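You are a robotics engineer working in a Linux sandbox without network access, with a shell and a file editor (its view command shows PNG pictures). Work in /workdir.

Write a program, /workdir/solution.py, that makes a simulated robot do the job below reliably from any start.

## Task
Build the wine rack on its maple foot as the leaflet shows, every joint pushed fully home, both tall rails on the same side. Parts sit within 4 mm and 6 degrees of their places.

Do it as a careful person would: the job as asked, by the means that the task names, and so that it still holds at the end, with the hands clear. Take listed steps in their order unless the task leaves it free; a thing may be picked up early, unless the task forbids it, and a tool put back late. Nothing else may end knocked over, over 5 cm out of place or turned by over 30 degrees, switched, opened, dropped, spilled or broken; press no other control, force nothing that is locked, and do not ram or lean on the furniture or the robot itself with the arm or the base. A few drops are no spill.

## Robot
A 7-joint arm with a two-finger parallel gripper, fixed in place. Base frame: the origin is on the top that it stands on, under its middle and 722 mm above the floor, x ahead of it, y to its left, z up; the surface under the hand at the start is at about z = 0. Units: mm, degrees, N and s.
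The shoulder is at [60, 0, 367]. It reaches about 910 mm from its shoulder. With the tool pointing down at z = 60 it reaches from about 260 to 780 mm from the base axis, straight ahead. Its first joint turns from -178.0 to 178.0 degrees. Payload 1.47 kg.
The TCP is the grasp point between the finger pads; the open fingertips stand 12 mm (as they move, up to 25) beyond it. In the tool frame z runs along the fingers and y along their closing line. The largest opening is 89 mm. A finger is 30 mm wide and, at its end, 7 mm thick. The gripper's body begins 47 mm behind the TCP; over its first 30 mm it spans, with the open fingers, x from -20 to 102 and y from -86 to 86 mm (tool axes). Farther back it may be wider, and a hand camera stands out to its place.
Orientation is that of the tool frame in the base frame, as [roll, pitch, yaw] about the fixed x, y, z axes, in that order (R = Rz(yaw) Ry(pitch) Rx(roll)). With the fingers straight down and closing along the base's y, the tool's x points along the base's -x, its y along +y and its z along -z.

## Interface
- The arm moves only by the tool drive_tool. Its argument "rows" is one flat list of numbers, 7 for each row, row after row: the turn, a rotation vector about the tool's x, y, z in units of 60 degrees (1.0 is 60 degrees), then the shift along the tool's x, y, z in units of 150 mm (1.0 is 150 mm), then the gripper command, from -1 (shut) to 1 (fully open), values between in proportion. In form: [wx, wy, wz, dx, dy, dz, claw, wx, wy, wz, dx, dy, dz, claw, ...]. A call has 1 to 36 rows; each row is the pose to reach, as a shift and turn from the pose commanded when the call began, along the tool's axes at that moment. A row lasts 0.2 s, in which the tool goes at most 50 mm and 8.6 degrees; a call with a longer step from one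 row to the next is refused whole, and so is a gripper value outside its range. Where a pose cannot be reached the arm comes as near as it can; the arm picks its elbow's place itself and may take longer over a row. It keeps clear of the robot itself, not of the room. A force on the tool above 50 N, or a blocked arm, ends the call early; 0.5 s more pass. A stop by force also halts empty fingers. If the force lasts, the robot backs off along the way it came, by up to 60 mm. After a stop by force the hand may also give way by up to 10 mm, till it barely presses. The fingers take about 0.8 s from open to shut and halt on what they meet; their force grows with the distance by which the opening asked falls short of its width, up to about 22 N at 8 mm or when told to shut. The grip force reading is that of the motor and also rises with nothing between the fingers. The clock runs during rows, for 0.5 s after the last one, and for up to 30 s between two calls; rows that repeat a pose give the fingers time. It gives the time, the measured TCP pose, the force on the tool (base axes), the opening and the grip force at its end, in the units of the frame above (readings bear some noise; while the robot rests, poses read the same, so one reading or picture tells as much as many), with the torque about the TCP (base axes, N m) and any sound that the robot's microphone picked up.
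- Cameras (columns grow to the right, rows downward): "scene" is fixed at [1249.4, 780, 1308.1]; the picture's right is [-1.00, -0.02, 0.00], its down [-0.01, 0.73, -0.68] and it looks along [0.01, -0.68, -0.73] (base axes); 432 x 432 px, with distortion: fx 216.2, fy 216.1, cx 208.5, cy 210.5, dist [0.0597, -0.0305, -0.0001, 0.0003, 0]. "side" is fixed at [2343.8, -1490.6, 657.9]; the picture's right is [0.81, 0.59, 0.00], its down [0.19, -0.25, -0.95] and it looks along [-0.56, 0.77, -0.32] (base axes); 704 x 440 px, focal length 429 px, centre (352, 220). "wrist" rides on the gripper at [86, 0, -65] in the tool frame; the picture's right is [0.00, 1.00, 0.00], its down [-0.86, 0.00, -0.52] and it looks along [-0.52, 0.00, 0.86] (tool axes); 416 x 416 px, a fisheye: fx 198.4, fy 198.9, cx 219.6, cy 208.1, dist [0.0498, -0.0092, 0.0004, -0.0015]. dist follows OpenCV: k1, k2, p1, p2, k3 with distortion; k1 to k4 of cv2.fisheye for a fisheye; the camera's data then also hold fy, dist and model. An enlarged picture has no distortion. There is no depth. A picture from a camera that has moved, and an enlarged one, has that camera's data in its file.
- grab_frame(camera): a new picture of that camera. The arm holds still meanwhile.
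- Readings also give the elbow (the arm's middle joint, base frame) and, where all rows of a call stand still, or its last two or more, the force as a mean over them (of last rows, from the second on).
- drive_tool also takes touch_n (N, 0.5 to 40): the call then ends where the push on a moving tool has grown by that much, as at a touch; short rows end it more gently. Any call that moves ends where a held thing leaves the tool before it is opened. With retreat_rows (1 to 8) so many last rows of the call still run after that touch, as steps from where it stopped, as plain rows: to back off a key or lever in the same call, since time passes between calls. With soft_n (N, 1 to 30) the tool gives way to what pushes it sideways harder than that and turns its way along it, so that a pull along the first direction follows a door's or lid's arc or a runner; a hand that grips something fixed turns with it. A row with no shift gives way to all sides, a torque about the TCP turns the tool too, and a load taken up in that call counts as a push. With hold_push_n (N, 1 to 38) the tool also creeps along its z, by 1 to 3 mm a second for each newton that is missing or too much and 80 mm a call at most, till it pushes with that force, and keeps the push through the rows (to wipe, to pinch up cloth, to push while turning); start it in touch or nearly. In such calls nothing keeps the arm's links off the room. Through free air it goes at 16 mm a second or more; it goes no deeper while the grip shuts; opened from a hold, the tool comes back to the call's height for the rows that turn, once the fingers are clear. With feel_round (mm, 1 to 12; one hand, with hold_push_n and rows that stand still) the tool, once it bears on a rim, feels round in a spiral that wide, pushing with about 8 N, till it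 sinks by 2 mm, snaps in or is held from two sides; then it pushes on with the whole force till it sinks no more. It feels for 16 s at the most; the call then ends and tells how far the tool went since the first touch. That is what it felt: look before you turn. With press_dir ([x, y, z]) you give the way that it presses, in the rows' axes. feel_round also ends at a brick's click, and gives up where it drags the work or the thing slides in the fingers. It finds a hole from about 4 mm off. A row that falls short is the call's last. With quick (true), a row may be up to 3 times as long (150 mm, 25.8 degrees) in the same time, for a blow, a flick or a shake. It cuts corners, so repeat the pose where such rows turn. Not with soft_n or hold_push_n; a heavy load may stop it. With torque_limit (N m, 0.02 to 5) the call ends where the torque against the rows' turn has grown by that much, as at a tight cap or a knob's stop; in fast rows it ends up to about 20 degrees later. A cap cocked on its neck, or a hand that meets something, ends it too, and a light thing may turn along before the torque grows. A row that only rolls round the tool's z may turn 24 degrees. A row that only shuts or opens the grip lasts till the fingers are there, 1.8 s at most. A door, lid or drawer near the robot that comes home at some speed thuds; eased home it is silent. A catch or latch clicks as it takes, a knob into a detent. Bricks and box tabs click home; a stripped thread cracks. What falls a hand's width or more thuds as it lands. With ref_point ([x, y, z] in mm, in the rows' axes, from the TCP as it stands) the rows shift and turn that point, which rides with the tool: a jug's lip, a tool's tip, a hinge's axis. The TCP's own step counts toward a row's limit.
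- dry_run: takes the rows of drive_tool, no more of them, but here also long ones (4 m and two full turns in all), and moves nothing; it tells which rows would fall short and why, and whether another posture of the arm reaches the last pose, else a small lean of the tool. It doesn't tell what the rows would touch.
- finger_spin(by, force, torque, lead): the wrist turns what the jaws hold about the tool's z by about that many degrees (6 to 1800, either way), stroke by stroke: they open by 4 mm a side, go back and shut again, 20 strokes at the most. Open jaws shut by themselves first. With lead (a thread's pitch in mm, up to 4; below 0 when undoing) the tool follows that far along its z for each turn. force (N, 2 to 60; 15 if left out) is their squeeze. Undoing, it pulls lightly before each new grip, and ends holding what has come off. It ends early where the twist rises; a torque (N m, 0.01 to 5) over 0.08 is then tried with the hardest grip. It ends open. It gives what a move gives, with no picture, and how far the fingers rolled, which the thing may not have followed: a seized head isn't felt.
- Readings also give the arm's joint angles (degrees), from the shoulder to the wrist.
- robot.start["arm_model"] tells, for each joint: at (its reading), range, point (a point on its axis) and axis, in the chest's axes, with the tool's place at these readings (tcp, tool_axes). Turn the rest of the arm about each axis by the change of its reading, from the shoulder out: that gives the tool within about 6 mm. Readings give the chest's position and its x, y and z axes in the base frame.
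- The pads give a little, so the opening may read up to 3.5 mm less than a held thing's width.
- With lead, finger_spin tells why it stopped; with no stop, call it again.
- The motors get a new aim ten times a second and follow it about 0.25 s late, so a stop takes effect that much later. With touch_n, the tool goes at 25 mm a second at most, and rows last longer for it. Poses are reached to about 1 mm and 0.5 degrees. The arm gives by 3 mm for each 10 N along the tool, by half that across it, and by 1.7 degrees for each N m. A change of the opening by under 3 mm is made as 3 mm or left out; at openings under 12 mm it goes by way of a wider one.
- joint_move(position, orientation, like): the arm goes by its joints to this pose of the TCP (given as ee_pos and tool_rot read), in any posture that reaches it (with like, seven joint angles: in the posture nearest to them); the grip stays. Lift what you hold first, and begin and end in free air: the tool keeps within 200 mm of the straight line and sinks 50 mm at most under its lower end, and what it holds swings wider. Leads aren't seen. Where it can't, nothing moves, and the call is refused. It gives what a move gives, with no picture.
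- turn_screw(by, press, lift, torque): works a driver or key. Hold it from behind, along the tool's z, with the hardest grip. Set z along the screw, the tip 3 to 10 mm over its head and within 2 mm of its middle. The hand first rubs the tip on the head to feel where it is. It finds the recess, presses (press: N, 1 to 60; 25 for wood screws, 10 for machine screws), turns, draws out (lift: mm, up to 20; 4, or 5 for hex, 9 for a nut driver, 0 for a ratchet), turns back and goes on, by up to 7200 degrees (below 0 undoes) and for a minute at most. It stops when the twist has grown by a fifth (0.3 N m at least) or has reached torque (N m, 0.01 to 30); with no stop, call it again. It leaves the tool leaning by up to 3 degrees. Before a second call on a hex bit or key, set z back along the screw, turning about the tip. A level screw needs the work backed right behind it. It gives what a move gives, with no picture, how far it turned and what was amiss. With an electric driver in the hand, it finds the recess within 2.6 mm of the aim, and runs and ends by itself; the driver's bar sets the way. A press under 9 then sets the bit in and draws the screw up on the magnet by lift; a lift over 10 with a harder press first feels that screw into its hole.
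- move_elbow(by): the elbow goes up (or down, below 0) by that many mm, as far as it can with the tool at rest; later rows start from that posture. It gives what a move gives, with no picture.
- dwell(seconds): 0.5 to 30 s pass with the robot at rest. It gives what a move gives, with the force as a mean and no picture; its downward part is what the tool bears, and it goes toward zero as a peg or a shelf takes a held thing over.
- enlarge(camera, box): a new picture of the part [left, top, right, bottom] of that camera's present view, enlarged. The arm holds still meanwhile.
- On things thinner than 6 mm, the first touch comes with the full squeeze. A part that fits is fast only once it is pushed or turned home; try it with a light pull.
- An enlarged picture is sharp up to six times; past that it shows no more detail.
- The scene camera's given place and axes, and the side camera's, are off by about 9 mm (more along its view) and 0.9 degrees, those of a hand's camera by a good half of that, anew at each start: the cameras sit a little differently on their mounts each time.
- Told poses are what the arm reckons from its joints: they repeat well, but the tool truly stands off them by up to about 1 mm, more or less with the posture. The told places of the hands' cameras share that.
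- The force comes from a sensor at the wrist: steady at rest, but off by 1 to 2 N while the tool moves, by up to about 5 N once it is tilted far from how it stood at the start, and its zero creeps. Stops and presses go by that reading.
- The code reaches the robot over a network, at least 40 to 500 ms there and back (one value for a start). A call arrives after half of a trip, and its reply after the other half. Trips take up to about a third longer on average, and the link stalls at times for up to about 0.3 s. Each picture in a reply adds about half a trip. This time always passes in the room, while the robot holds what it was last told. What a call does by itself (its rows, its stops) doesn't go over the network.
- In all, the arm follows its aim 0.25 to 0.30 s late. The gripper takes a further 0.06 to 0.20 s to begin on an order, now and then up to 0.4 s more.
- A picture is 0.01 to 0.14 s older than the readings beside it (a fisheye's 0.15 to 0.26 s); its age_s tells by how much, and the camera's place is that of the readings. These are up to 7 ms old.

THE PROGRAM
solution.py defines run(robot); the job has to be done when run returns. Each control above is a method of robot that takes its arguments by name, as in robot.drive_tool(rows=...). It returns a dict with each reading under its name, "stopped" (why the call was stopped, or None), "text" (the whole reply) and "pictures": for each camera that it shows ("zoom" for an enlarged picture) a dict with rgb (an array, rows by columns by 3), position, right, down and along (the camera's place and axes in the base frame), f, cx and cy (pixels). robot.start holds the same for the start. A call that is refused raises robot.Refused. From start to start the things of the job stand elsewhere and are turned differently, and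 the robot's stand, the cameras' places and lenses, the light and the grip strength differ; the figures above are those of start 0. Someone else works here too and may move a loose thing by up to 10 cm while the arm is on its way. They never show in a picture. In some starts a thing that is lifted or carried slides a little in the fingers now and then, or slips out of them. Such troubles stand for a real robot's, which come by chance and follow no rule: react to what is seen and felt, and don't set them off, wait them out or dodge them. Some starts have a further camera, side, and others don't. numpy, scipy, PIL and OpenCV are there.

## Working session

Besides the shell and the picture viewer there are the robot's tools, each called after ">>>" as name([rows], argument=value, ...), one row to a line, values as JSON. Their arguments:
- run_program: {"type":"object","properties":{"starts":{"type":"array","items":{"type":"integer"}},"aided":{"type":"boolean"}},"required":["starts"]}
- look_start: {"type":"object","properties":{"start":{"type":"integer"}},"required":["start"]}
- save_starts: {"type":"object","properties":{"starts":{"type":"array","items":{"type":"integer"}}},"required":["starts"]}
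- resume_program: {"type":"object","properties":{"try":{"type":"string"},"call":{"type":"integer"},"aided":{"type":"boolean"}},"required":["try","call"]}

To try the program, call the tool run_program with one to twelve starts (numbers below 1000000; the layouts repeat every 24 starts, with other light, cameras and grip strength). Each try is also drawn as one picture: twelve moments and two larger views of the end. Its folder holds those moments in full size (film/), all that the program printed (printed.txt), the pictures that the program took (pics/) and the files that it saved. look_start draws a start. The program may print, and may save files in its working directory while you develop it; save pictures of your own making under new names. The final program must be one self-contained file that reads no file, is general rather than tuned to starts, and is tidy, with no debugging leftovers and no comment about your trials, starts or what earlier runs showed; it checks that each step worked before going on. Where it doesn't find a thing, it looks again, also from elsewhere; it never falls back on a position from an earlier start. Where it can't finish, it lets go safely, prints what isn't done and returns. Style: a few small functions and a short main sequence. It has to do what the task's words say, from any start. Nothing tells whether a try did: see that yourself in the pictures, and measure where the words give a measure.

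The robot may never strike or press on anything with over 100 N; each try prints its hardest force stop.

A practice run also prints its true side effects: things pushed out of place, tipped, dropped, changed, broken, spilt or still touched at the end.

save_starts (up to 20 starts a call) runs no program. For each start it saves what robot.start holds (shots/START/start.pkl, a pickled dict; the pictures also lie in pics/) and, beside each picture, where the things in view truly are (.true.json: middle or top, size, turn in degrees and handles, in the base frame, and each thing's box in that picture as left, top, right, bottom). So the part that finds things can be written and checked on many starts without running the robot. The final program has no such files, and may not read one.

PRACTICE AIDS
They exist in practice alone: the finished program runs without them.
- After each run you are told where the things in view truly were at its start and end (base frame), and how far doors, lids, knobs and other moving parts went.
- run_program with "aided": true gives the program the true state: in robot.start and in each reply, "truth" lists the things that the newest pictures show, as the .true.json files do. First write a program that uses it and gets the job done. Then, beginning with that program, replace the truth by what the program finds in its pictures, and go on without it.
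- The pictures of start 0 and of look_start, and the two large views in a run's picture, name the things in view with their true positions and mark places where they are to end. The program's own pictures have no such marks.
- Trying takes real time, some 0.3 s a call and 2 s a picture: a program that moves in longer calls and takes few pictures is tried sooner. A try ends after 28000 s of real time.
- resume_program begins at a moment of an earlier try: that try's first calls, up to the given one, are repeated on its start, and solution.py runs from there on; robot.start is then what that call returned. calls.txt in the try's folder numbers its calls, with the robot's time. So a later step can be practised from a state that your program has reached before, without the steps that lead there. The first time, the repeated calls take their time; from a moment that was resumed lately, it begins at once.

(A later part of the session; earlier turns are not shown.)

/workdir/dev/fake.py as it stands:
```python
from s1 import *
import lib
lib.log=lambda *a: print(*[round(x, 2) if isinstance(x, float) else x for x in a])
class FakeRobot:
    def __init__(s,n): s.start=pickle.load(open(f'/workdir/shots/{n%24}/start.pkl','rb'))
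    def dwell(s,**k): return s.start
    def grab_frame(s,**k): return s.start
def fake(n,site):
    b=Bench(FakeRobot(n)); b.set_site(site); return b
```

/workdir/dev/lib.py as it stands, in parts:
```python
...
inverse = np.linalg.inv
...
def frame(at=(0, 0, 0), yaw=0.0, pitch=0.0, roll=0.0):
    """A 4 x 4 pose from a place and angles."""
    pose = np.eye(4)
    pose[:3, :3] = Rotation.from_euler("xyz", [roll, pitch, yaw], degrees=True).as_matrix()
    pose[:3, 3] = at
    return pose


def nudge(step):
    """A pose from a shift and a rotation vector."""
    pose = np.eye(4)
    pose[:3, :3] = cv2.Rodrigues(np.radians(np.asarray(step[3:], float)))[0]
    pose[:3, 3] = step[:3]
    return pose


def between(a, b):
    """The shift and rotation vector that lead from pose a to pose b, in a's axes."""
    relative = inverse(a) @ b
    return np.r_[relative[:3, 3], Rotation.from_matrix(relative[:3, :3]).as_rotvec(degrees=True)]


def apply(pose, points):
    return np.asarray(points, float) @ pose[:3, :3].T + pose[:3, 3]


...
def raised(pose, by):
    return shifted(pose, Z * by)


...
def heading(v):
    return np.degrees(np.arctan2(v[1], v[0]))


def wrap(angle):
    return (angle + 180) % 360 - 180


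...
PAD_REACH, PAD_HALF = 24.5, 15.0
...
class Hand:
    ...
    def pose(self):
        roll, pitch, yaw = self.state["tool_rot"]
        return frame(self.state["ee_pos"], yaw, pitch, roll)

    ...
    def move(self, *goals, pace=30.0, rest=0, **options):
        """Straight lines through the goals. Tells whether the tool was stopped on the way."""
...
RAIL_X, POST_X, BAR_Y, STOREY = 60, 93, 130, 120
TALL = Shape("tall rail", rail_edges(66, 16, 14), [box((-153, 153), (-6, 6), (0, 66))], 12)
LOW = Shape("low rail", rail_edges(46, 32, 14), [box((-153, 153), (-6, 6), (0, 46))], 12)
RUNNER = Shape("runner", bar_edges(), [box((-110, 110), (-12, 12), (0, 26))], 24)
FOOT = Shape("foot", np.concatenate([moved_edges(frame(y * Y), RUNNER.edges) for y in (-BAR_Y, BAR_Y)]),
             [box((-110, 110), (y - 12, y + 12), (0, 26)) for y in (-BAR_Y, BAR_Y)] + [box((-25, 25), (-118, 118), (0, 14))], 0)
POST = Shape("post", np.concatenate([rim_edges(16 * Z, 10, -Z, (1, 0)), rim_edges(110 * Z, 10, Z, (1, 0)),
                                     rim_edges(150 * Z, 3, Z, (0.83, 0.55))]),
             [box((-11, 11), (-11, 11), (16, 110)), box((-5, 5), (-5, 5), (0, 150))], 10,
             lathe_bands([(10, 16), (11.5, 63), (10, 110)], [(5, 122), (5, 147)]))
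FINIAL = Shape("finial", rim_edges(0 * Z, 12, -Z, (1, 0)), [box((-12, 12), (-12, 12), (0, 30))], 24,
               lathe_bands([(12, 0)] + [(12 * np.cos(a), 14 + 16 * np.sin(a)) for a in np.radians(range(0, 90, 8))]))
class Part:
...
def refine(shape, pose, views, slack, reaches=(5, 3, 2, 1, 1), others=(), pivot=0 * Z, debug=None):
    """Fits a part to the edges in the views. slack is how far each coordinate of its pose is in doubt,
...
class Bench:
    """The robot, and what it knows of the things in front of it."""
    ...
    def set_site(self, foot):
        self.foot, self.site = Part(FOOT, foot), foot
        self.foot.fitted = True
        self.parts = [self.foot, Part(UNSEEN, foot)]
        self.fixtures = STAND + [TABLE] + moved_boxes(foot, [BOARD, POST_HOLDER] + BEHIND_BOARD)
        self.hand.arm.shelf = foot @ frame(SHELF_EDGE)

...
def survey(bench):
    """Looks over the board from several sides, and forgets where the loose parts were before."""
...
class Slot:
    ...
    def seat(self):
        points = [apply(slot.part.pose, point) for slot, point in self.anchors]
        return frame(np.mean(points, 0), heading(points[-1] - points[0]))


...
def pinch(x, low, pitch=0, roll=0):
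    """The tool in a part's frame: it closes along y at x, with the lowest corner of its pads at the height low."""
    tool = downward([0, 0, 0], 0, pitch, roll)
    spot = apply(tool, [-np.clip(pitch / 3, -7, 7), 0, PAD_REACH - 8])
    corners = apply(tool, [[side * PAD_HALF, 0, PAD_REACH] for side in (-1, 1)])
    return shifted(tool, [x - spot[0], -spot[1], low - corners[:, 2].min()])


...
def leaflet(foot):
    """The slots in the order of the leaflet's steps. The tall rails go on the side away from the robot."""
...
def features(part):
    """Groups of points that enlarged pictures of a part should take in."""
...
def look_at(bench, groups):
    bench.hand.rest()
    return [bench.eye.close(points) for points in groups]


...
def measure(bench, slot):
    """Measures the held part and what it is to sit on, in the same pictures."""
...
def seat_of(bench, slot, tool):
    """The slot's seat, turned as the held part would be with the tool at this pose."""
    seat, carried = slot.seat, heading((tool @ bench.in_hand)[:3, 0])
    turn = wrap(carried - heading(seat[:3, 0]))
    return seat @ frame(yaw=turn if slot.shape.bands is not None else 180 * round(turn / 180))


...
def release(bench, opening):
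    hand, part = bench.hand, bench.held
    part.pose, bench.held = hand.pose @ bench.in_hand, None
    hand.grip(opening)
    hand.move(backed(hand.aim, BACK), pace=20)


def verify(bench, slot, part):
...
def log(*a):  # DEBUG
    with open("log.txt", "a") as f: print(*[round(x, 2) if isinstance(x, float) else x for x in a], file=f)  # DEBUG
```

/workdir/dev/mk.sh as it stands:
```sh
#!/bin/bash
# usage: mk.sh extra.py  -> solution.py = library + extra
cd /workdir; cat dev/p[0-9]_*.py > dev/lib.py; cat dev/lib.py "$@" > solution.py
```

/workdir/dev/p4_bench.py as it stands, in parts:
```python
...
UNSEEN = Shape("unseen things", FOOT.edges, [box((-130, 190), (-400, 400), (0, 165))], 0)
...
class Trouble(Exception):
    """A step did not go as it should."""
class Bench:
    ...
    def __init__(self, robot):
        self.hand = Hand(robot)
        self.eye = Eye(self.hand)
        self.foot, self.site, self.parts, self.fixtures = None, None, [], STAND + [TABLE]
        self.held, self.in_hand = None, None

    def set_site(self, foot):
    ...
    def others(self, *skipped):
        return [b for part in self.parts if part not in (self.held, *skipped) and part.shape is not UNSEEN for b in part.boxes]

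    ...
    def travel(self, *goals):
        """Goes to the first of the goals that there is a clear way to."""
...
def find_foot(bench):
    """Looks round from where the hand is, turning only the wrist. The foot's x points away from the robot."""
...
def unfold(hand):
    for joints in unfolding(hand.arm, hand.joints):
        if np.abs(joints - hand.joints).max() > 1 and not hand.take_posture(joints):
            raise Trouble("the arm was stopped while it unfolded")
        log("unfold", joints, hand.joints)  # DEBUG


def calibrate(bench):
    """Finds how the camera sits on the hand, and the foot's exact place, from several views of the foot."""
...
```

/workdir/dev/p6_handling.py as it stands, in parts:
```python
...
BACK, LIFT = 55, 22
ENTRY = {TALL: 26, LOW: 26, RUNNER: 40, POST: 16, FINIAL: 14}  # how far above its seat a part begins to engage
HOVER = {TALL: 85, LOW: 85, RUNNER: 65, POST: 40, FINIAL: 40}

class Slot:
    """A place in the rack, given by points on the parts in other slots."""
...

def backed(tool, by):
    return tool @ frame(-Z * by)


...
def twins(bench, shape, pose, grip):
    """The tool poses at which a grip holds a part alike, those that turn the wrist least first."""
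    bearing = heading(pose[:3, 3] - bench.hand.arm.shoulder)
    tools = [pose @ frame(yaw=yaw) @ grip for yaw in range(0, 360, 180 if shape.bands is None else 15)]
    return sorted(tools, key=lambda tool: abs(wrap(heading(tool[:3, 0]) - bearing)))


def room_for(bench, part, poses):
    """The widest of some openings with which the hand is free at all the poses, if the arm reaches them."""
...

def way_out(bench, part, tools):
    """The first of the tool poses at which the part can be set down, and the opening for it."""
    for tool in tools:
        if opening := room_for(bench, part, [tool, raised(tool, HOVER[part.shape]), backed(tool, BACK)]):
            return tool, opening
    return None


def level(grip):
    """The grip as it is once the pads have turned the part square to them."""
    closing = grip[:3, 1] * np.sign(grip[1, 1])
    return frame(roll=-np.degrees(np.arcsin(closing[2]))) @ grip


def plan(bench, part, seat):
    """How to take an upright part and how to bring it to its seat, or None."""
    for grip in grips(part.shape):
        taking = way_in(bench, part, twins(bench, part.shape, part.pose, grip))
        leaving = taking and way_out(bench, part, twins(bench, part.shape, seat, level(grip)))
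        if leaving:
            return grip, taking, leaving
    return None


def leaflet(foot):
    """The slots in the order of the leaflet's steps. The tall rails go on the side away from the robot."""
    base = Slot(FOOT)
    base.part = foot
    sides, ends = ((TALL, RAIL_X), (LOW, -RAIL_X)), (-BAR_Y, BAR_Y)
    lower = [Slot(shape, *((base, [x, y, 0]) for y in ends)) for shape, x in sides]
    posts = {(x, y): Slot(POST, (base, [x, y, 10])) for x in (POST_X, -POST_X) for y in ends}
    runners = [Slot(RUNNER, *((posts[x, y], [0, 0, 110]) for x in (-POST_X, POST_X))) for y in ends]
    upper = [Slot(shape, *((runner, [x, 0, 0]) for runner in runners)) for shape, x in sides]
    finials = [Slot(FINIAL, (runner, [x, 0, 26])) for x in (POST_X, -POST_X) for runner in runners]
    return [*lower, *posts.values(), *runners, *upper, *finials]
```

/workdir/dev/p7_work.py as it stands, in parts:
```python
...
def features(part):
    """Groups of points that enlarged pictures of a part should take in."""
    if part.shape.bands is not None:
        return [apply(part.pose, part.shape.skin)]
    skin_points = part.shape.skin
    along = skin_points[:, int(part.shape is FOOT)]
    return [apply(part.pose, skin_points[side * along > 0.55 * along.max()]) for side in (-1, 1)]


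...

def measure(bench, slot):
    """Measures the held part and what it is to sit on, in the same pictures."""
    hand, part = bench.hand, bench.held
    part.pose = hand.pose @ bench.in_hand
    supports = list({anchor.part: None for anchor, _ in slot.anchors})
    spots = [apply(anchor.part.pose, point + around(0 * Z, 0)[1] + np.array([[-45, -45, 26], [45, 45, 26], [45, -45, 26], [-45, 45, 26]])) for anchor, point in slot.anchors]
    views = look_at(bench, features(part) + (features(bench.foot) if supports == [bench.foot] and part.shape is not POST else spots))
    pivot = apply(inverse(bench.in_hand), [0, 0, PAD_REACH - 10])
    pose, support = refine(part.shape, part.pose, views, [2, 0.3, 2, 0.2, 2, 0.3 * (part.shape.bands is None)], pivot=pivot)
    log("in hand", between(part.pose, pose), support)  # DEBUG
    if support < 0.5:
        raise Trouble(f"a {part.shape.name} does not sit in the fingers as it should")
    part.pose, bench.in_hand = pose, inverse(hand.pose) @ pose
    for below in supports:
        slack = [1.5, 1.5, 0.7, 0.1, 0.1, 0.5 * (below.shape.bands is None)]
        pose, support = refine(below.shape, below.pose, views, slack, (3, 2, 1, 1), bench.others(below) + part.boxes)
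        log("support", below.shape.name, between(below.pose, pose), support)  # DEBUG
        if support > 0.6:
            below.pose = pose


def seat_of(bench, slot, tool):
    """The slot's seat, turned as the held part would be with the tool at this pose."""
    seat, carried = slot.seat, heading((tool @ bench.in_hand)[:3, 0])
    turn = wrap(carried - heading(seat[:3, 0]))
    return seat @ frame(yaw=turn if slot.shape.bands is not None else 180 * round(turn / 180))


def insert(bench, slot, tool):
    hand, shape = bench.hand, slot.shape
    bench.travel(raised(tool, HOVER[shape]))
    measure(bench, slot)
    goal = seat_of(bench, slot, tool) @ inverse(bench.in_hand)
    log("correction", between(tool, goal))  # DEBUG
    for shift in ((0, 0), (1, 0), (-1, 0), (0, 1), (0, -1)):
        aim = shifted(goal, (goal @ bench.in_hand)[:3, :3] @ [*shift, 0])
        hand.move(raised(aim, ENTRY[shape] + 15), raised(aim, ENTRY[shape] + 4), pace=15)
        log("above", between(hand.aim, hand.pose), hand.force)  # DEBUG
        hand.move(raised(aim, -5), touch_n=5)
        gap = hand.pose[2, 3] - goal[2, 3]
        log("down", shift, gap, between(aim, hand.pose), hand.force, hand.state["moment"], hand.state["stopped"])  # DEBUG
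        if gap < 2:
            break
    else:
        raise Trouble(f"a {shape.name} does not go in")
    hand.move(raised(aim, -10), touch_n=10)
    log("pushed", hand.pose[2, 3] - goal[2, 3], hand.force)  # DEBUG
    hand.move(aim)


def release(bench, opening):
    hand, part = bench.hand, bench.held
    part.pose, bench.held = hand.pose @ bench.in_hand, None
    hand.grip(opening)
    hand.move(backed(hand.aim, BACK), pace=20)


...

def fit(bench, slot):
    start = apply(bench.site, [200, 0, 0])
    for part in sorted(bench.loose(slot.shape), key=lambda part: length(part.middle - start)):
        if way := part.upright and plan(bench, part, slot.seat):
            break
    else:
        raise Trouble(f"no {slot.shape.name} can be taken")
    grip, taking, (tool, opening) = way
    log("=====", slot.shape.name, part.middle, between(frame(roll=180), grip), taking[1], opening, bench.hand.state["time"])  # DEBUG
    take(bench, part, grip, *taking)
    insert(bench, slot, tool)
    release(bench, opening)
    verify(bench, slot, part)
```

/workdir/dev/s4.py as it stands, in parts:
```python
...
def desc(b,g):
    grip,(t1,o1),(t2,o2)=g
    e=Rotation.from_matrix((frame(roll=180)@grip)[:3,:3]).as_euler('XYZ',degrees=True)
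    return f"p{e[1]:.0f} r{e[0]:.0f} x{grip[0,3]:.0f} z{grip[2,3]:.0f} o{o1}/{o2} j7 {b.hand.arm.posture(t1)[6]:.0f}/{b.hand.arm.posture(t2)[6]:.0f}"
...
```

View /workdir/start0/pics/000_wrist.png

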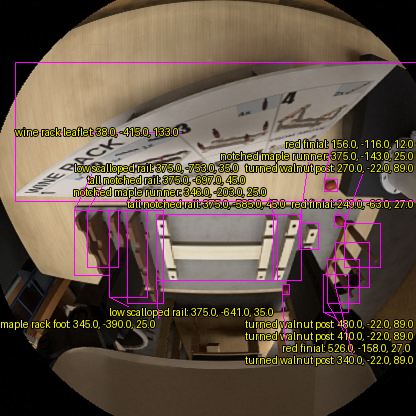

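```bash
cd /workdir; cat > dev/e8.py <<'EOF'
def run(robot):
    import os
    log(os.getcwd(), os.path.exists('/workdir/runs/020_start3/survey.pkl'))
    robot.start['pictures']=robot.grab_frame(camera='wrist')['pictures']
    b=Bench(robot); h=b.hand; h.claw=-1; b.eye.place[:3,3]=[85.6,-1.35,-63.7]
    b.set_site(frame([520.15,-31.88,12],45.07)); b.parts=[b.foot]; b.eye.mount=nudge([-3.76,1.64,-0.08,0.09,-0.17,0.18])
    b.in_hand=inverse(pinch(0,30)); rail=Part(TALL,h.pose@b.in_hand); b.parts.append(rail); b.held=rail
    slot=leaflet(b.foot)[0]; tool=h.pose
    measure(b,slot); seat=seat_of(b,slot,tool); side=1; LEAN=16
    def leaning(roll,gap,depth):
        return seat@frame([0, side*6.3, 26], roll=-side*roll) @ frame([0, -side*(6+gap), -13-depth])@inverse(b.in_hand)
    def say(n): log(n, between(h.aim@b.in_hand,h.pose@b.in_hand), h.force, h.state['moment'], str(h.state['stopped'])[:20])
    def go(a,c,n,name):
        h.move(*[leaning(*s) for s in np.linspace(a,c,n+1)[1:]],touch_n=6); say(name)
    first=leaning(LEAN,4,2)
    h.move(raised(first,22),pace=15); say('above')
    h.move(first,touch_n=5); say('dip')
    look_at(b,features(rail))
    go((LEAN,4,2),(LEAN,-1,2),5,'push')
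    look_at(b,features(rail))
    go((LEAN,-1,2),(0,-2,2.5),12,'unroll')
    go((0,-2,2.5),(0,-2,5),3,'down')
    go((0,-2,5),(0,0.3,8),3,'back')
    go((0,0.3,8),(0,0.3,16),4,'home')
    log('gap',between(seat,h.pose@b.in_hand))
    h.move(seat@inverse(b.in_hand)); release(b,28); verify(b,slot,rail)
    vs=look_at(b,features(b.foot)); f,s=refine(FOOT,b.site,vs,[3,3,1,.1,.1,1],others=rail.boxes); log('foot',between(b.site,f),s)
EOF
dev/mk.sh dev/e8.py
```

```text
(no output)
```

>>> resume_program(try="020_start3", call=59)

```text
start 3: the program ran to its end; ended at 118 s after 28 calls; force stops 0; side effects: none; picture: runs/028_start3/film.png
truly, at the start (base frame, mm): tall notched rail middle [679.0, -148.0, 45.0], turned -135.0 degrees; low scalloped rail middle [718.0, -188.0, 35.0], turned -135.0 degrees; notched maple runner middle [588.0, 147.0, 25.0], turned -145.0 degrees; tall notched rail middle [758.0, -228.0, 45.0], turned -135.0 degrees; low scalloped rail middle [798.0, -267.0, 35.0], turned -135.0 degrees; notched maple runner middle [366.0, 164.0, 25.0], turned 135.0 degrees; turned walnut post middle [355.0, 324.0, 89.0], turned 135.0 degrees; red finial middle [474.0, 184.0, 27.0], turned 138.0 degrees; turned walnut post middle [305.0, 274.0, 89.0], turned 135.0 degrees; red finial middle [376.0, 369.0, 27.0], turned 160.0 degrees; turned walnut post middle [256.0, 225.0, 89.0], turned 135.0 degrees; red finial middle [269.0, 53.0, 27.0], turned 178.0 degrees; turned walnut post middle [206.0, 175.0, 89.0], turned 135.0 degrees; red finial middle [259.0, 155.0, 27.0], turned -8.0 degrees; maple rack foot middle [520.0, -32.0, 25.0], turned 135.0 degrees; wine rack parts board middle [541.0, -11.0, 15.0], turned 135.0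 degrees
truly, at the end (base frame, mm): tall notched rail middle [562.0, 13.0, 45.0], turned 135.0 degrees; low scalloped rail middle [718.0, -188.0, 35.0], turned -135.0 degrees; notched maple runner middle [588.0, 147.0, 25.0], turned -145.0 degrees; tall notched rail middle [758.0, -228.0, 45.0], turned -135.0 degrees; low scalloped rail middle [798.0, -267.0, 35.0], turned -135.0 degrees; notched maple runner middle [366.0, 164.0, 25.0], turned 135.0 degrees; turned walnut post middle [355.0, 324.0, 89.0], turned 135.0 degrees; turned walnut post middle [305.0, 274.0, 89.0], turned 135.0 degrees; turned walnut post middle [256.0, 225.0, 89.0], turned 135.0 degrees; red finial middle [269.0, 53.0, 27.0], turned 178.0 degrees; turned walnut post middle [206.0, 175.0, 89.0], turned 135.0 degrees; maple rack foot middle [519.0, -29.0, 25.0], turned 135.0 degrees; wine rack parts board middle [541.0, -10.0, 15.0], turned 135.0 degrees; wine rack leaflet middle [284.0, -229.0, 133.0], turned 136.0 degrees
```

```bash
cd /workdir; cat runs/028_start3/log.txt | cut -c1-200; ls runs/028_start3/pics | grep png | tail -20; cat dev/mont.py
```

```text
/workdir/runs/028_start3 True
in hand [ 0.33  0.59  0.69 -0.11  0.18  0.69] 0.71
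support foot [ 1.59  2.06 -0.15  0.12  0.   -0.03] 0.97
above [-0.25  0.12  0.15 -0.31 -0.05 -0.05] [ 0.3  0.3 -0.4] [-0.03, -0.02, 0.03] None
dip [-0.44 -0.26 -0.51 -0.21  0.07 -0.12] [ 0.1  0.  -0.2] [0.01, -0.06, 0.03] None
push [-0.42 -0.71 -0.09 -0.41  0.21  0.13] [-0.7 -0.8  0.9] [-0.02, 0.11, 0.1] None
unroll [-0.78 -0.24 -0.25 -0.2   0.28  0.04] [ 0.   0.2 -0.7] [-0.09, 0.07, 0.01] None
down [-0.71 -0.45 -0.45 -0.2   0.28  0.04] [ 0.5  0.7 -0.9] [-0.11, 0.06, 0.02] None
back [-0.99  0.53 -0.15 -0.1   0.28  0.14] [ 0.8  0.7 -0.6] [0.01, 0.0, 0.01] None
home [-0.  0.  0.  0. -0.  0.] [-0.3  0.5  0.3] [-0.08, 0.0, 0.04] stopped in row 4: th
gap [-0.55 -0.48  1.05 -0.21  0.18  0.04]
verify [ 0.59 -1.22  1.47  0.23 -0.11 -0.46] 0.97
foot [ 3.18  4.32  0.02  0.13  0.02 -0.54] 0.98
075_wrist.png
077_zoom.png
079_zoom.png
080_zoom.png
081_zoom.png
086_zoom.png
087_zoom.png
090_zoom.png
091_zoom.png
102_zoom.png
103_zoom.png
106_zoom.png
107_zoom.png
import cv2,glob,numpy as np,sys
def mont(fs,cols=4,scale=1.0,out='/tmp/m.png'):
    ims=[]
    for f in fs:
        im=cv2.imread(f) if isinstance(f,str) else f
        s=416*scale/max(im.shape[:2]); im=cv2.resize(im,None,fx=s,fy=s,interpolation=cv2.INTER_CUBIC)
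        n=int(416*scale); c=np.zeros((n,n,3),np.uint8); c[:im.shape[0],:im.shape[1]]=im[:n,:n]
        if isinstance(f,str): cv2.putText(c,f.split('/')[-1][:-4],(3,14),0,0.5,(0,255,255),1)
        ims.append(c)
    while len(ims)%cols: ims.append(np.zeros_like(ims[0]))
    cv2.imwrite(out,np.vstack([np.hstack(ims[i:i+cols]) for i in range(0,len(ims),cols)]))
if __name__=='__main__':
    fs=[f for f in sorted(glob.glob(sys.argv[1]+'/pics/*.png')) if '/000_' not in f]
    a,b=(int(sys.argv[2]),int(sys.argv[3])) if len(sys.argv)>3 else (0,99)
    print(len(fs)); mont(fs[a:b],int(sys.argv[4]) if len(sys.argv)>4 else 4,float(sys.argv[5]) if len(sys.argv)>5 else 1)
```

```bash
cd /workdir; python3 - <<'EOF'
import re
p='dev/p6_handling.py'; s=open(p).read()
s=s.replace('''ENTRY = {TALL: 26, LOW: 26, RUNNER: 40, POST: 16, FINIAL: 14}  # how far above its seat a part begins to engage
''','''ENTRY = {RUNNER: 40, POST: 16, FINIAL: 14}  # how far above its seat a part begins to engage
LEAN = 16
''')
s=s.replace('''def backed(tool, by):''','''def entries(shape):
    """Ways into a seat, as poses relative to it. A rail leans, dips one edge into its notches, is brought up
    against their walls and straightens there; the other parts are led in by their chamfers."""
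    if shape in ENTRY:
        return [[frame(Z * (ENTRY[shape] + 5))]]

    def leaning(side, roll, gap, depth):
        return frame([0, side * 6.3, 26], roll=-side * roll) @ frame([0, -side * (6 + gap), -13 - depth])
    stages = [(LEAN, 4, 2), *np.linspace((LEAN, -1, 2), (0, -2, 2.5), 9), (0, -2, 5), (0, 0.3, 8)]
    return [[raised(leaning(side, *stages[0]), 22)] + [leaning(side, *stage) for stage in stages] for side in (1, -1)]


def backed(tool, by):''')
s=s.replace('''def way_out(bench, part, tools):
    """The first of the tool poses at which the part can be set down, and the opening for it."""
    for tool in tools:
        if opening := room_for(bench, part, [tool, raised(tool, HOVER[part.shape]), backed(tool, BACK)]):
            return tool, opening
    return None
''','''def way_out(bench, part, seat, grip):
    """A tool pose at which the part is in its seat, the opening to let go with, and the way into the seat."""
    for tool in twins(bench, part.shape, seat, grip):
        if opening := room_for(bench, part, [tool, raised(tool, HOVER[part.shape]), backed(tool, BACK)]):
            for entry in entries(part.shape):
                if room_for(bench, part, [tool @ inverse(grip) @ pose @ grip for pose in entry[:2]]):
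                    return tool, opening, entry
    return None
''')
s=s.replace("way_out(bench, part, twins(bench, part.shape, seat, level(grip)))","way_out(bench, part, seat, level(grip))")
s=s.replace("runners = [Slot(RUNNER, *((posts[x, y], [0, 0, 110]) for x in (-POST_X, POST_X))) for y in ends]","runners = [Slot(RUNNER, *((base, [x, y, STOREY]) for x in (-POST_X, POST_X))) for y in ends]")
s=s.replace("posts = {(x, y): Slot(POST, (base, [x, y, 10])) for x in (POST_X, -POST_X) for y in ends}","posts = [Slot(POST, (base, [x, y, 10])) for x in (POST_X, -POST_X) for y in ends]")
s=s.replace("*posts.values()","*posts")
open(p,'w').write(s)

p='dev/p7_work.py'; s=open(p).read()
a=s.index('def measure'); b=s.index('def release')
s=s[:a]+'''def measure(bench, slot):
    """Measures the held part and what it is to sit on, in the same pictures."""
    hand, part = bench.hand, bench.held
    part.pose = hand.pose @ bench.in_hand
    supports = list({anchor.part: None for anchor, _ in slot.anchors})
    views = look_at(bench, features(part) + [points for below in supports for points in features(below)])
    pivot = apply(inverse(bench.in_hand), [0, 0, PAD_REACH - 10])
    pose, support = refine(part.shape, part.pose, views, [2, 0.5, 2, 0.2, 2, 0.3 * (part.shape.bands is None)], pivot=pivot)
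    log("in hand", between(part.pose, pose), support)  # DEBUG
    if support < 0.5:
        raise Trouble(f"a {part.shape.name} does not sit in the fingers as it should")
    part.pose, bench.in_hand = pose, inverse(hand.pose) @ pose
    for below in supports:
        pose, support = refine(below.shape, below.pose, views, [1.5, 1.5, 0.7, 0.1, 0.1, 0.5], (3, 2, 1, 1), bench.others(below) + part.boxes)
        log("support", below.shape.name, between(below.pose, pose), support)  # DEBUG
        if support > 0.6:
            below.pose = pose


def seat_of(bench, slot, tool):
    """The slot's seat, turned as the held part would be with the tool at this pose."""
    seat, carried = slot.seat, heading((tool @ bench.in_hand)[:3, 0])
    turn = wrap(carried - heading(seat[:3, 0]))
    return seat @ frame(yaw=turn if slot.shape.bands is not None else 180 * round(turn / 180))


def insert(bench, slot, tool, entry):
    hand, shape = bench.hand, slot.shape
    bench.travel(raised(tool, HOVER[shape]))
    save(bench, "hover", slot=slot, tool=tool, entry=entry)  # DEBUG
    measure(bench, slot)
    seat, grip = seat_of(bench, slot, tool), inverse(bench.in_hand)
    goal = seat @ grip
    log("correction", between(tool, goal))  # DEBUG
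    hand.move(seat @ entry[0] @ grip, pace=15)
    log("above", between(hand.aim, hand.pose), hand.force, hand.state["moment"])  # DEBUG
    hand.move(*(seat @ pose @ grip for pose in entry[1:]), raised(goal, -5), touch_n=6)
    gap = hand.pose[2, 3] - goal[2, 3]
    log("down", gap, between(goal, hand.pose), hand.force, hand.state["moment"], str(hand.state["stopped"])[:18])  # DEBUG
    if gap > 2:
        raise Trouble(f"a {shape.name} does not go in")
    hand.move(raised(goal, -10), touch_n=8)
    log("pushed", hand.pose[2, 3] - goal[2, 3], hand.force)  # DEBUG
    hand.move(goal)


'''+s[b:]
s=s.replace("grip, taking, (tool, opening) = way","grip, taking, (tool, opening, entry) = way").replace("insert(bench, slot, tool)\n","insert(bench, slot, tool, entry)\n")
s=s.replace('''def fit(bench, slot):
''','''def fit(bench, slot):
    save(bench, "fit")  # DEBUG
''')
s=s.replace('''    along = skin_points[:, int(part.shape is FOOT)]
''','''    if part.shape is RUNNER and part.fitted:
        return [apply(part.pose, skin_points)]
    along = skin_points[:, int(part.shape is FOOT)]
''')
open(p,'w').write(s)
p='dev/p4_bench.py'; s=open(p).read()
s=s.replace("self.held, self.in_hand = None, None\n","self.held, self.in_hand, self.slots = None, None, []\n",1)
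open(p,'w').write(s)
EOF
cat > dev/p9_debug.py <<'EOF'
import pickle as _pk, io as _io  # DEBUG
np.set_printoptions(precision=2, suppress=True, linewidth=220)  # DEBUG
def log(*a):  # DEBUG
    with open("log.txt", "a") as f: print(*[round(x, 2) if isinstance(x, float) else x for x in a], file=f)  # DEBUG
_G = dict(TALL=TALL, LOW=LOW, RUNNER=RUNNER, FOOT=FOOT, POST=POST, FINIAL=FINIAL, UNSEEN=UNSEEN, Part=Part, Slot=Slot, View=View)  # DEBUG
class _P(_pk.Pickler):  # DEBUG
    def persistent_id(s, o): return next((k for k, v in _G.items() if v is o), None)  # DEBUG
class _U(_pk.Unpickler):  # DEBUG
    def persistent_load(s, k): return _G[k]  # DEBUG
def save(b, tag, **more):  # DEBUG
    d = dict(bench={k: v for k, v in vars(b).items() if k not in ("hand", "eye")}, mount=b.eye.mount, place=b.eye.place, aim=b.hand.aim, claw=b.hand.claw, shelf=b.hand.arm.shelf, more=more)  # DEBUG
    with open(f"{b.hand.state['time']:06.1f}_{tag}.pkl", "wb") as f: _P(f).dump(d)  # DEBUG
def load(robot, path):  # DEBUG
    d = _U(open(path, "rb")).load(); robot.start["pictures"] = robot.grab_frame(camera="wrist")["pictures"]; b = Bench(robot)  # DEBUG
    vars(b).update(d["bench"]); b.eye.mount, b.eye.place, b.hand.aim, b.hand.claw, b.hand.arm.shelf = d["mount"], d["place"], d["aim"], d["claw"], d["shelf"]  # DEBUG
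    return b, d["more"]  # DEBUG
EOF
cat > dev/e6.py <<'EOF'
def run(robot):
    bench = Bench(robot)
    try:
        bench.set_site(find_foot(bench)); unfold(bench.hand); calibrate(bench); survey(bench)
        bench.slots = leaflet(bench.foot)
        for slot in bench.slots:
            fit(bench, slot)
    except Trouble as trouble:
        print("Not done:", trouble, bench.hand.state["text"][:200])
EOF
sed -i 's/grip,(t1,o1),(t2,o2)=g/grip,(t1,o1),(t2,o2,_)=g/' dev/s4.py
dev/mk.sh dev/e6.py; cd dev; python3 s4.py 0 3 19
```

```text
0
   6.5
   post[410. -22.] p-15 r-0 x-1 z143 o26/26 j7 -2/-3
   post[340. -22.] p-30 r-0 x2 z144 o26/26 j7 -2/15
   post[270. -22.] p-45 r-0 x7 z143 o26/26 j7 -2/3
   runner[ 346. -203.] p-15 r-0 x-1 z32 o40/40 j7 -16/-49
   runner[ 375. -143.] p-15 r-0 x-1 z32 o40/40 j7 -12/-29
   tall rail[ 375. -697.] p35 r-0 x-46 z59 o28/28 j7 -98/-152
   low rail[ 375. -753.] p33 r-24 x-3 z37 o28/28 j7 -100/-156
   finial[249. -63.] p-35 r-0 x4 z32 o40/40 j7 -4/-21
3
   7.1
   post[305. 274.] p-15 r-0 x-1 z143 o26/26 j7 2/1
   post[256. 225.] p-30 r-0 x2 z144 o26/26 j7 2/-4
   post[206. 175.] p-45 r-0 x7 z143 o26/26 j7 2/-0
   runner[366. 164.] p-30 r-0 x2 z33 o40/40 j7 -6/-19
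   tall rail[ 758. -228.] p15 r-0 x1 z58 o28/28 j7 -75/68
   low rail[ 798. -267.] p34 r-12 x-4 z38 o28/28 j7 -98/-158
   finial[474. 184.] p-15 r-0 x-1 z31 o40/40 j7 -24/-42
   finial[269.  53.] p-25 r-0 x1 z32 o30/30 j7 -2/-26
   finial[259. 155.] p-35 r-0 x4 z32 o40/40 j7 0/-14
19
   7.2
   low rail[ 375. -591.] p15 r-0 x1 z46 o28/28 j7 -81/-160
   post[410.  28.] p-15 r-0 x-1 z143 o26/26 j7 3/1
   post[340.  28.] p-30 r-0 x2 z144 o26/26 j7 3/5
   post[270.  28.] p-45 r-0 x7 z143 o26/26 j7 -2/-1
   runner[ 375. -150.] p-30 r-0 x2 z33 o40/40 j7 12/-18
   low rail[ 375. -703.] p34 r-12 x-4 z38 o28/28 j7 -103/-159
   finial[ 459. -114.] p-15 r-0 x-1 z31 o40/40 j7 8/-21
   finial[450. -64.] p-15 r-0 x-1 z31 o40/40 j7 -2/-41
   finial[266. -86.] p-35 r-0 x4 z32 o40/40 j7 -1/-14
```

>>> run_program(starts=[3,1])

```text
start 3: the program ran to its end; ended at 267 s after 177 calls; force stops 0; side effects: wr post3 is still touched; picture: runs/029_start3/film.png
truly, at the start (base frame, mm): tall notched rail middle [679.0, -148.0, 45.0], turned -135.0 degrees; low scalloped rail middle [718.0, -188.0, 35.0], turned -135.0 degrees; notched maple runner middle [588.0, 147.0, 25.0], turned -145.0 degrees; tall notched rail middle [758.0, -228.0, 45.0], turned -135.0 degrees; low scalloped rail middle [798.0, -267.0, 35.0], turned -135.0 degrees; notched maple runner middle [366.0, 164.0, 25.0], turned 135.0 degrees; turned walnut post middle [355.0, 324.0, 89.0], turned 135.0 degrees; red finial middle [474.0, 184.0, 27.0], turned 138.0 degrees; turned walnut post middle [305.0, 274.0, 89.0], turned 135.0 degrees; red finial middle [376.0, 369.0, 27.0], turned 160.0 degrees; turned walnut post middle [256.0, 225.0, 89.0], turned 135.0 degrees; red finial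 middle [269.0, 53.0, 27.0], turned 178.0 degrees; turned walnut post middle [206.0, 175.0, 89.0], turned 135.0 degrees; red finial middle [259.0, 155.0, 27.0], turned -8.0 degrees; maple rack foot middle [520.0, -32.0, 25.0], turned 135.0 degrees; wine rack parts board middle [541.0, -11.0, 15.0], turned 135.0 degrees
truly, at the end (base frame, mm): tall notched rail middle [560.0, 13.0, 45.0], turned 135.0 degrees; low scalloped rail middle [475.0, -73.0, 35.0], turned 135.0 degrees; notched maple runner middle [588.0, 147.0, 25.0], turned -145.0 degrees; tall notched rail middle [758.0, -228.0, 45.0], turned -135.0 degrees; low scalloped rail middle [798.0, -267.0, 35.0], turned -135.0 degrees; notched maple runner middle [366.0, 164.0, 25.0], turned 135.0 degrees; turned walnut post middle [675.0, -55.0, 97.0], turned 99.0 degrees; turned walnut post middle [490.0, 128.0, 97.0], turned 94.0 degrees; turned walnut post middle [544.0, -188.0, 97.0], turned 75.0 degrees; red finial middle [269.0, 53.0, 27.0], turned 178.0 degrees; turned walnut post middle [363.0, -4.0, 113.0], turned 90.0 degrees; red finial middle [259.0, 155.0, 27.0], turned -8.0 degrees; maple rack foot middle [517.0, -30.0, 25.0], turned 135.0 degrees; wine rack parts board middle [541.0, -10.0, 15.0], turned 135.0 degrees; wine rack leaflet middle [284.0, -229.0, 133.0], turned 136.0 degrees
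Not done: a post does not go in time: 266.7
ee_pos: [366.4, -3.9, 181.2]
tool_rot: [-179.8, 44.8, 0.1]
ft_force: [1.3, 0.7, 3.1]
moment: [-0.08, -0.05, 0.11]
grip_width: 9.5
finger_force: 28.2
joint angles: [-0.1, 19.8, -0.5, 120.7,

start 1: the program ran to its end; ended at 130 s after 87 calls; force stops 0; side effects: wr body0 is still touched; picture: runs/029_start1/film.png
truly, at the start (base frame, mm): tall notched rail middle [679.0, -148.0, 45.0], turned -135.0 degrees; low scalloped rail middle [755.0, -185.0, 35.0], turned -135.0 degrees; notched maple runner middle [587.0, 159.0, 25.0], turned -143.0 degrees; tall notched rail middle [758.0, -228.0, 45.0], turned -135.0 degrees; low scalloped rail middle [798.0, -267.0, 35.0], turned -135.0 degrees; notched maple runner middle [365.0, 99.0, 25.0], turned 125.0 degrees; turned walnut post middle [355.0, 324.0, 89.0], turned 135.0 degrees; red finial middle [440.0, 287.0, 27.0], turned 121.0 degrees; turned walnut post middle [305.0, 274.0, 89.0], turned 135.0 degrees; red finial middle [247.0, 153.0, 27.0], turned 56.0 degrees; turned walnut post middle [256.0, 225.0, 89.0], turned 135.0 degrees; red finial middle [300.0, 180.0, 27.0], turned 135.0 degrees; turned walnut post middle [206.0, 175.0, 89.0], turned 135.0 degrees; red finial middle [274.0, 105.0, 27.0], turned 53.0 degrees; maple rack foot middle [520.0, -32.0, 25.0], turned 135.0 degrees; wine rack parts board middle [541.0, -11.0, 15.0], turned 135.0 degrees
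truly, at the end (base frame, mm): tall notched rail middle [561.0, 11.0, 45.0], turned 135.0 degrees; low scalloped rail middle [475.0, -75.0, 47.0], turned -45.0 degrees; notched maple runner middle [587.0, 159.0, 25.0], turned -143.0 degrees; tall notched rail middle [758.0, -228.0, 45.0], turned -135.0 degrees; low scalloped rail middle [798.0, -267.0, 35.0], turned -135.0 degrees; notched maple runner middle [365.0, 99.0, 25.0], turned 125.0 degrees; turned walnut post middle [355.0, 324.0, 89.0], turned 135.0 degrees; red finial middle [440.0, 287.0, 27.0], turned 121.0 degrees; turned walnut post middle [305.0, 274.0, 89.0], turned 135.0 degrees; red finial middle [247.0, 153.0, 27.0], turned 56.0 degrees; turned walnut post middle [256.0, 225.0, 89.0], turned 135.0 degrees; red finial middle [300.0, 180.0, 27.0], turned 135.0 degrees; turned walnut post middle [206.0, 175.0, 89.0], turned 135.0 degrees; red finial middle [274.0, 105.0, 27.0], turned 53.0 degrees; maple rack foot middle [519.0, -31.0, 25.0], turned 135.0 degrees; wine rack parts board middle [541.0, -11.0, 15.0], turned 135.0 degrees
Not done: a low rail does not go in time: 129.8
ee_pos: [512.2, -97.5, 83.8]
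tool_rot: [163.9, -0.3, -44.7]
ft_force: [-0.5, 0.6, 0.0]
moment: [-0.09, -0.15, 0.06]
grip_width: 12.0
finger_force: 27.6
joint angles: [-2.4, 29.9, -5.3, 120
```

```bash
cd /workdir; grep -v '^seen\|^unfold' runs/029_start3/log.txt | cut -c1-170; echo; grep -v '^seen\|^unfold' runs/029_start1/log.txt | cut -c1-170
```

```text
foot 0 [519.49 -27.01  11.02] 0.66 0.99
sighting [-5.25 -0.96 -0.74  0.22 -0.05 -0.01] 0.99
sighting [-4.97 -4.57 -0.91  0.19  0.07 -0.03] 0.99
sighting [-0.94 -5.46 -1.18 -0.01  0.   -0.02] 0.97
sighting [-4.68 -5.05 -0.65  0.02  0.06  0.02] 0.99
mount [-2.48  1.04 -0.59  0.09 -0.17  0.18] foot [519.45 -30.68  12.  ] 45.07 worst 0.31
===== tall rail [ 678.9  -146.86   45.  ] [  0.    0.  -54.5   0.    0.    0. ] 28 28 63.7
inspect tall rail [ 0.48 -0.3   0.    0.    0.   -0.09] 0.83
at grip [-0.02  0.08  0.1   0.2   0.    0.15] [0.2 0.4 0.5]
gripped 12.0 28.3 [-0.2  0.2  0.5]
lifted 12.0 [-0.2  0.7 -1.5] None
in hand [-0.51  0.82  1.06 -0.04  0.37  0.09] 0.91
support foot [-0.11 -0.07  0.14  0.15  0.01 -0.07] 0.98
correction [0.38 0.9  0.92 0.04 0.37 0.06]
above [-0.18  0.22 -0.29  0.06  0.33  0.11] [ 0.2  0.4 -0.3] [-0.04, -0.02, 0.02]
down 0.62 [ 0.39 -0.67 -0.62 -0.04  0.03  0.01] [-0.1  0.3  2.4] [0.04, 0.26, 0.01] stopped in row 13:
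pushed 0.62 [0.3 0.1 1.3]
verify [ 0.56  0.37  1.37 -0.14 -0.05  0.14] 0.98
===== low rail [ 717.69 -186.24   35.  ] [  0.    0.  -42.5   0.    0.    0. ] 28 28 106.9
inspect low rail [ 1.05 -0.74  0.    0.    0.   -0.06] 0.77
at grip [-0.24 -0.13 -0.4   0.1   0.2   0.16] [0.2 0.6 0.5]
gripped 12.0 27.7 [0.5 0.1 0.4]
lifted 12.0 [0.4 0.2 0. ] None
in hand [-0.29  1.02  1.13 -0.01  0.68  0.03] 0.89
support foot [ 0.17  1.4  -0.04  0.   -0.02  0.14] 0.99
correction [-1.18  0.71  1.28  0.01  0.68 -0.21]
above [-0.12  0.42 -0.04 -0.01  0.2   0.27] [0.2 0.4 0.4] [-0.03, -0.02, 0.02]
down 0.83 [ 0.24 -0.81 -0.83 -0.01 -0.18  0.02] [ 0.1  0.6 -0.1] [-0.05, 0.0, 0.04] stopped in row 13:
pushed 0.83 [0.4 0.6 0.6]
verify [ 0.16  0.33  1.32 -0.02  0.04  0.17] 0.93
===== post [353.62 323.91  89.  ] [   0.     0.  -139.5    0.     0.     0. ] 26 26 144.3
inspect post [-0.04 -0.15  0.    0.    0.    0.  ] 0.94
at grip [ 0.26 -0.37  0.   -0.    0.1   0.1 ] [0.3 0.4 0.8]
gripped 10.0 27.4 [0.3 0.3 0.9]
lifted 10.0 [0.3 1.  0.1] None
in hand [-0.21  1.23 -0.95 -0.01 -0.6   0.  ] 0.81
support foot [-0.1   1.71 -0.11 -0.01 -0.02  0.14] 0.96
correction [ 0.76 -1.26 -0.78  0.01 -0.6  -0.  ]
above [-0.18 -0.53 -0.24 -0.01 -0.1  -0.1 ] [0.5 0.6 0.3] [-0.09, 0.07, 0.02]
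down -0.46 [ 0.72  0.27  0.45 -0.01  0.   -0.1 ] [0.7 0.3 0.8] [-0.12, 0.02, 0.01] stopped in row 1: 
pushed -0.46 [1.  0.1 0.7]
verify [-0.52 -0.08 -1.08  0.06 -0.33  0.  ] 0.95
===== post [303.8  274.28  89.  ] [  -0.56    0.   -142.55    0.    -15.      0.  ] 26 26 177.7
inspect post [ 0.41 -0.12  0.    0.    0.    0.  ] 0.91
at grip [ 0.07  0.24  0.75 -0.03  0.   -0.1 ] [0.4 0.2 0.9]
gripped 10.0 26.9 [0.4 0.4 1. ]
lifted 10.0 [0.4 0.5 0.6] None
in hand [ 0.45 -0.11 -0.6  -0.03 -0.75  0.  ] 0.93
support foot [-0.31 -0.97  0.15 -0.1  -0.02  0.04] 0.99
correction [ 1.37  1.25 -0.84  0.12 -0.75 -0.03]
above [ 0.36  0.23 -0.31 -0.18  0.35 -0.16] [0.3 0.2 0.1] [-0.04, 0.02, 0.02]
down -0.6 [ 0.47  0.62  0.49  0.1  -0.05 -0.25] [1.2 0.4 1.4] [-0.04, -0.03, 0.02] stopped in row 1: 
pushed -0.5 [0.9 0.8 1.4]
verify [-1.16  0.26 -0.7   0.02 -0.64  0.  ] 0.93
===== post [254.62 224.41  89.  ] [   2.19    0.   -143.72    0.    -30.     -0.  ] 26 26 208.2
inspect post [-0.28 -0.66  0.    0.    0.    0.  ] 0.92
at grip [ 0.05 -0.06 -0.36  0.1  -0.1  -0.17] [0.4 1.  1.3]
gripped 10.0 28.1 [0.5 0.5 1.3]
lifted 10.0 [0.5 0.9 1.4] None
in hand [-0.06  0.28  1.15 -0.01 -0.68  0.  ] 0.93
support foot [-0.14  0.31  0.4   0.04  0.02  0.11] 0.99
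correction [ 1.44  0.19 -1.35  0.01 -0.68 -0.01]
above [-0.28 -0.28  0.29 -0.11 -0.02  0.01] [0.7 0.6 1.4] [-0.11, -0.02, 0.07]
down 0.1 [ 0.18 -0.15 -0.22 -0.16  0.18  0.09] [1.4 0.1 1.7] [-0.18, -0.03, 0.07] stopped in row 1: 
pushed -0.0 [1.7 0.3 1.6]
verify [-1.01 -0.24 -0.99  0.04 -1.1   0.  ] 0.95
===== post [205.86 174.78  89.  ] [   6.72    0.   -142.93    0.    -45.      0.  ] 26 26 241.6
inspect post [-1.58 -1.29  0.    0.    0.    0.  ] 0.92
at grip [-0.23 -0.27 -0.15  0.11  0.1   0.21] [0.4 0.8 2.3]
gripped 9.5 28.3 [0.6 0.6 2.1]
lifted 9.5 [0.6 0.6 2.1] None
in hand [-0.06  0.04  0.43 -0.1   0.03  0.  ] 0.88
support foot [ 0.12  0.05 -0.35 -0.03 -0.01 -0.07] 0.97
correction [ 0.79 -0.03  0.55  0.12  0.03 -0.12]
above [-0.26 -0.35 -0.49  0.01  0.17  0.05] [1.  0.5 1.8] [-0.06, -0.1, 0.08]
down 16.53 [-11.71  -0.5  -11.67   0.01   0.17   0.05] [1.3 0.7 3.1] [-0.08, -0.05, 0.11] stopped in row 1: 

foot 0 [523.26 -30.12   9.68] 0.72 0.95
sighting [-3.96  6.5  -3.25  0.34  0.13 -0.05] 1.0
sighting [-7.83  2.58 -3.33  0.15  0.42 -0.04] 0.99
sighting [-5.67 -1.81 -3.1  -0.3   0.18 -0.02] 0.97
sighting [-9.04  3.39 -2.92  0.02  0.39 -0.04] 0.98
mount [-2.5   0.03 -4.36  0.29  0.15 -0.7 ] foot [519.17 -31.95  12.  ] 45.07 worst 0.25
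===== tall rail [ 678.67 -148.29   45.  ] [  0.    0.  -54.5   0.    0.    0. ] 28 28 60.9
inspect tall rail [-0.35  0.18  0.    0.    0.   -0.06] 0.84
at grip [ 0.08  0.21 -0.2   0.   -0.   -0.12] [ 0.3 -0.1  0.1]
gripped 12.0 28.5 [ 0.4 -0.3  0.3]
lifted 12.0 [ 0.  -0.1 -1.5] None
in hand [ 0.93  0.79  0.84 -0.03  0.38  0.12] 0.93
support foot [ 0.33  0.1  -0.02  0.05  0.04 -0.04] 0.98
correction [-0.93 -0.22  0.7   0.03  0.38  0.05]
above [-0.5   0.34 -0.55 -0.23  0.21  0.08] [-0.2  0.5 -1.6] [-0.07, -0.03, 0.04]
down 0.7 [ 0.63 -0.44 -0.7  -0.13  0.02  0.01] [-0.7  0.1  2.4] [0.1, 0.26, 0.09] stopped in row 13:
pushed 0.7 [ 0.6  0.3 -0.9]
verify [ 0.04  0.67  1.29 -0.22  0.15  0.2 ] 0.95
===== low rail [ 754.6  -184.93   35.  ] [ 42.    0.  -56.5   0.    0.    0. ] 18 28 104.3
inspect low rail [ 0.11 -0.37  0.    0.    0.   -0.08] 0.91
at grip [-0.33  0.25 -0.9   0.1  -0.   -0.01] [0.5 0.2 0.4]
gripped 12.0 27.7 [0.7 0.  0. ]
lifted 12.0 [ 0.6 -0.3 -0.6] None
in hand [ 0.19  0.24 -0.16  0.06  0.69  0.15] 0.94
support foot [-0.33  0.99 -0.16 -0.04  0.    0.19] 0.99
correction [-1.45  0.12 -0.5  -0.06  0.69 -0.04]
above [ 0.48 -0.34 -0.27 -0.04 -0.02  0.06] [-0.3  0.1 -1.2] [-0.03, -0.06, 0.01]
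down 14.77 [  1.12  -8.48 -14.77 -16.04  -0.35  -0.28] [-0.5  0.6  0. ] [-0.09, -0.15, 0.06] stopped in row 3: 
```

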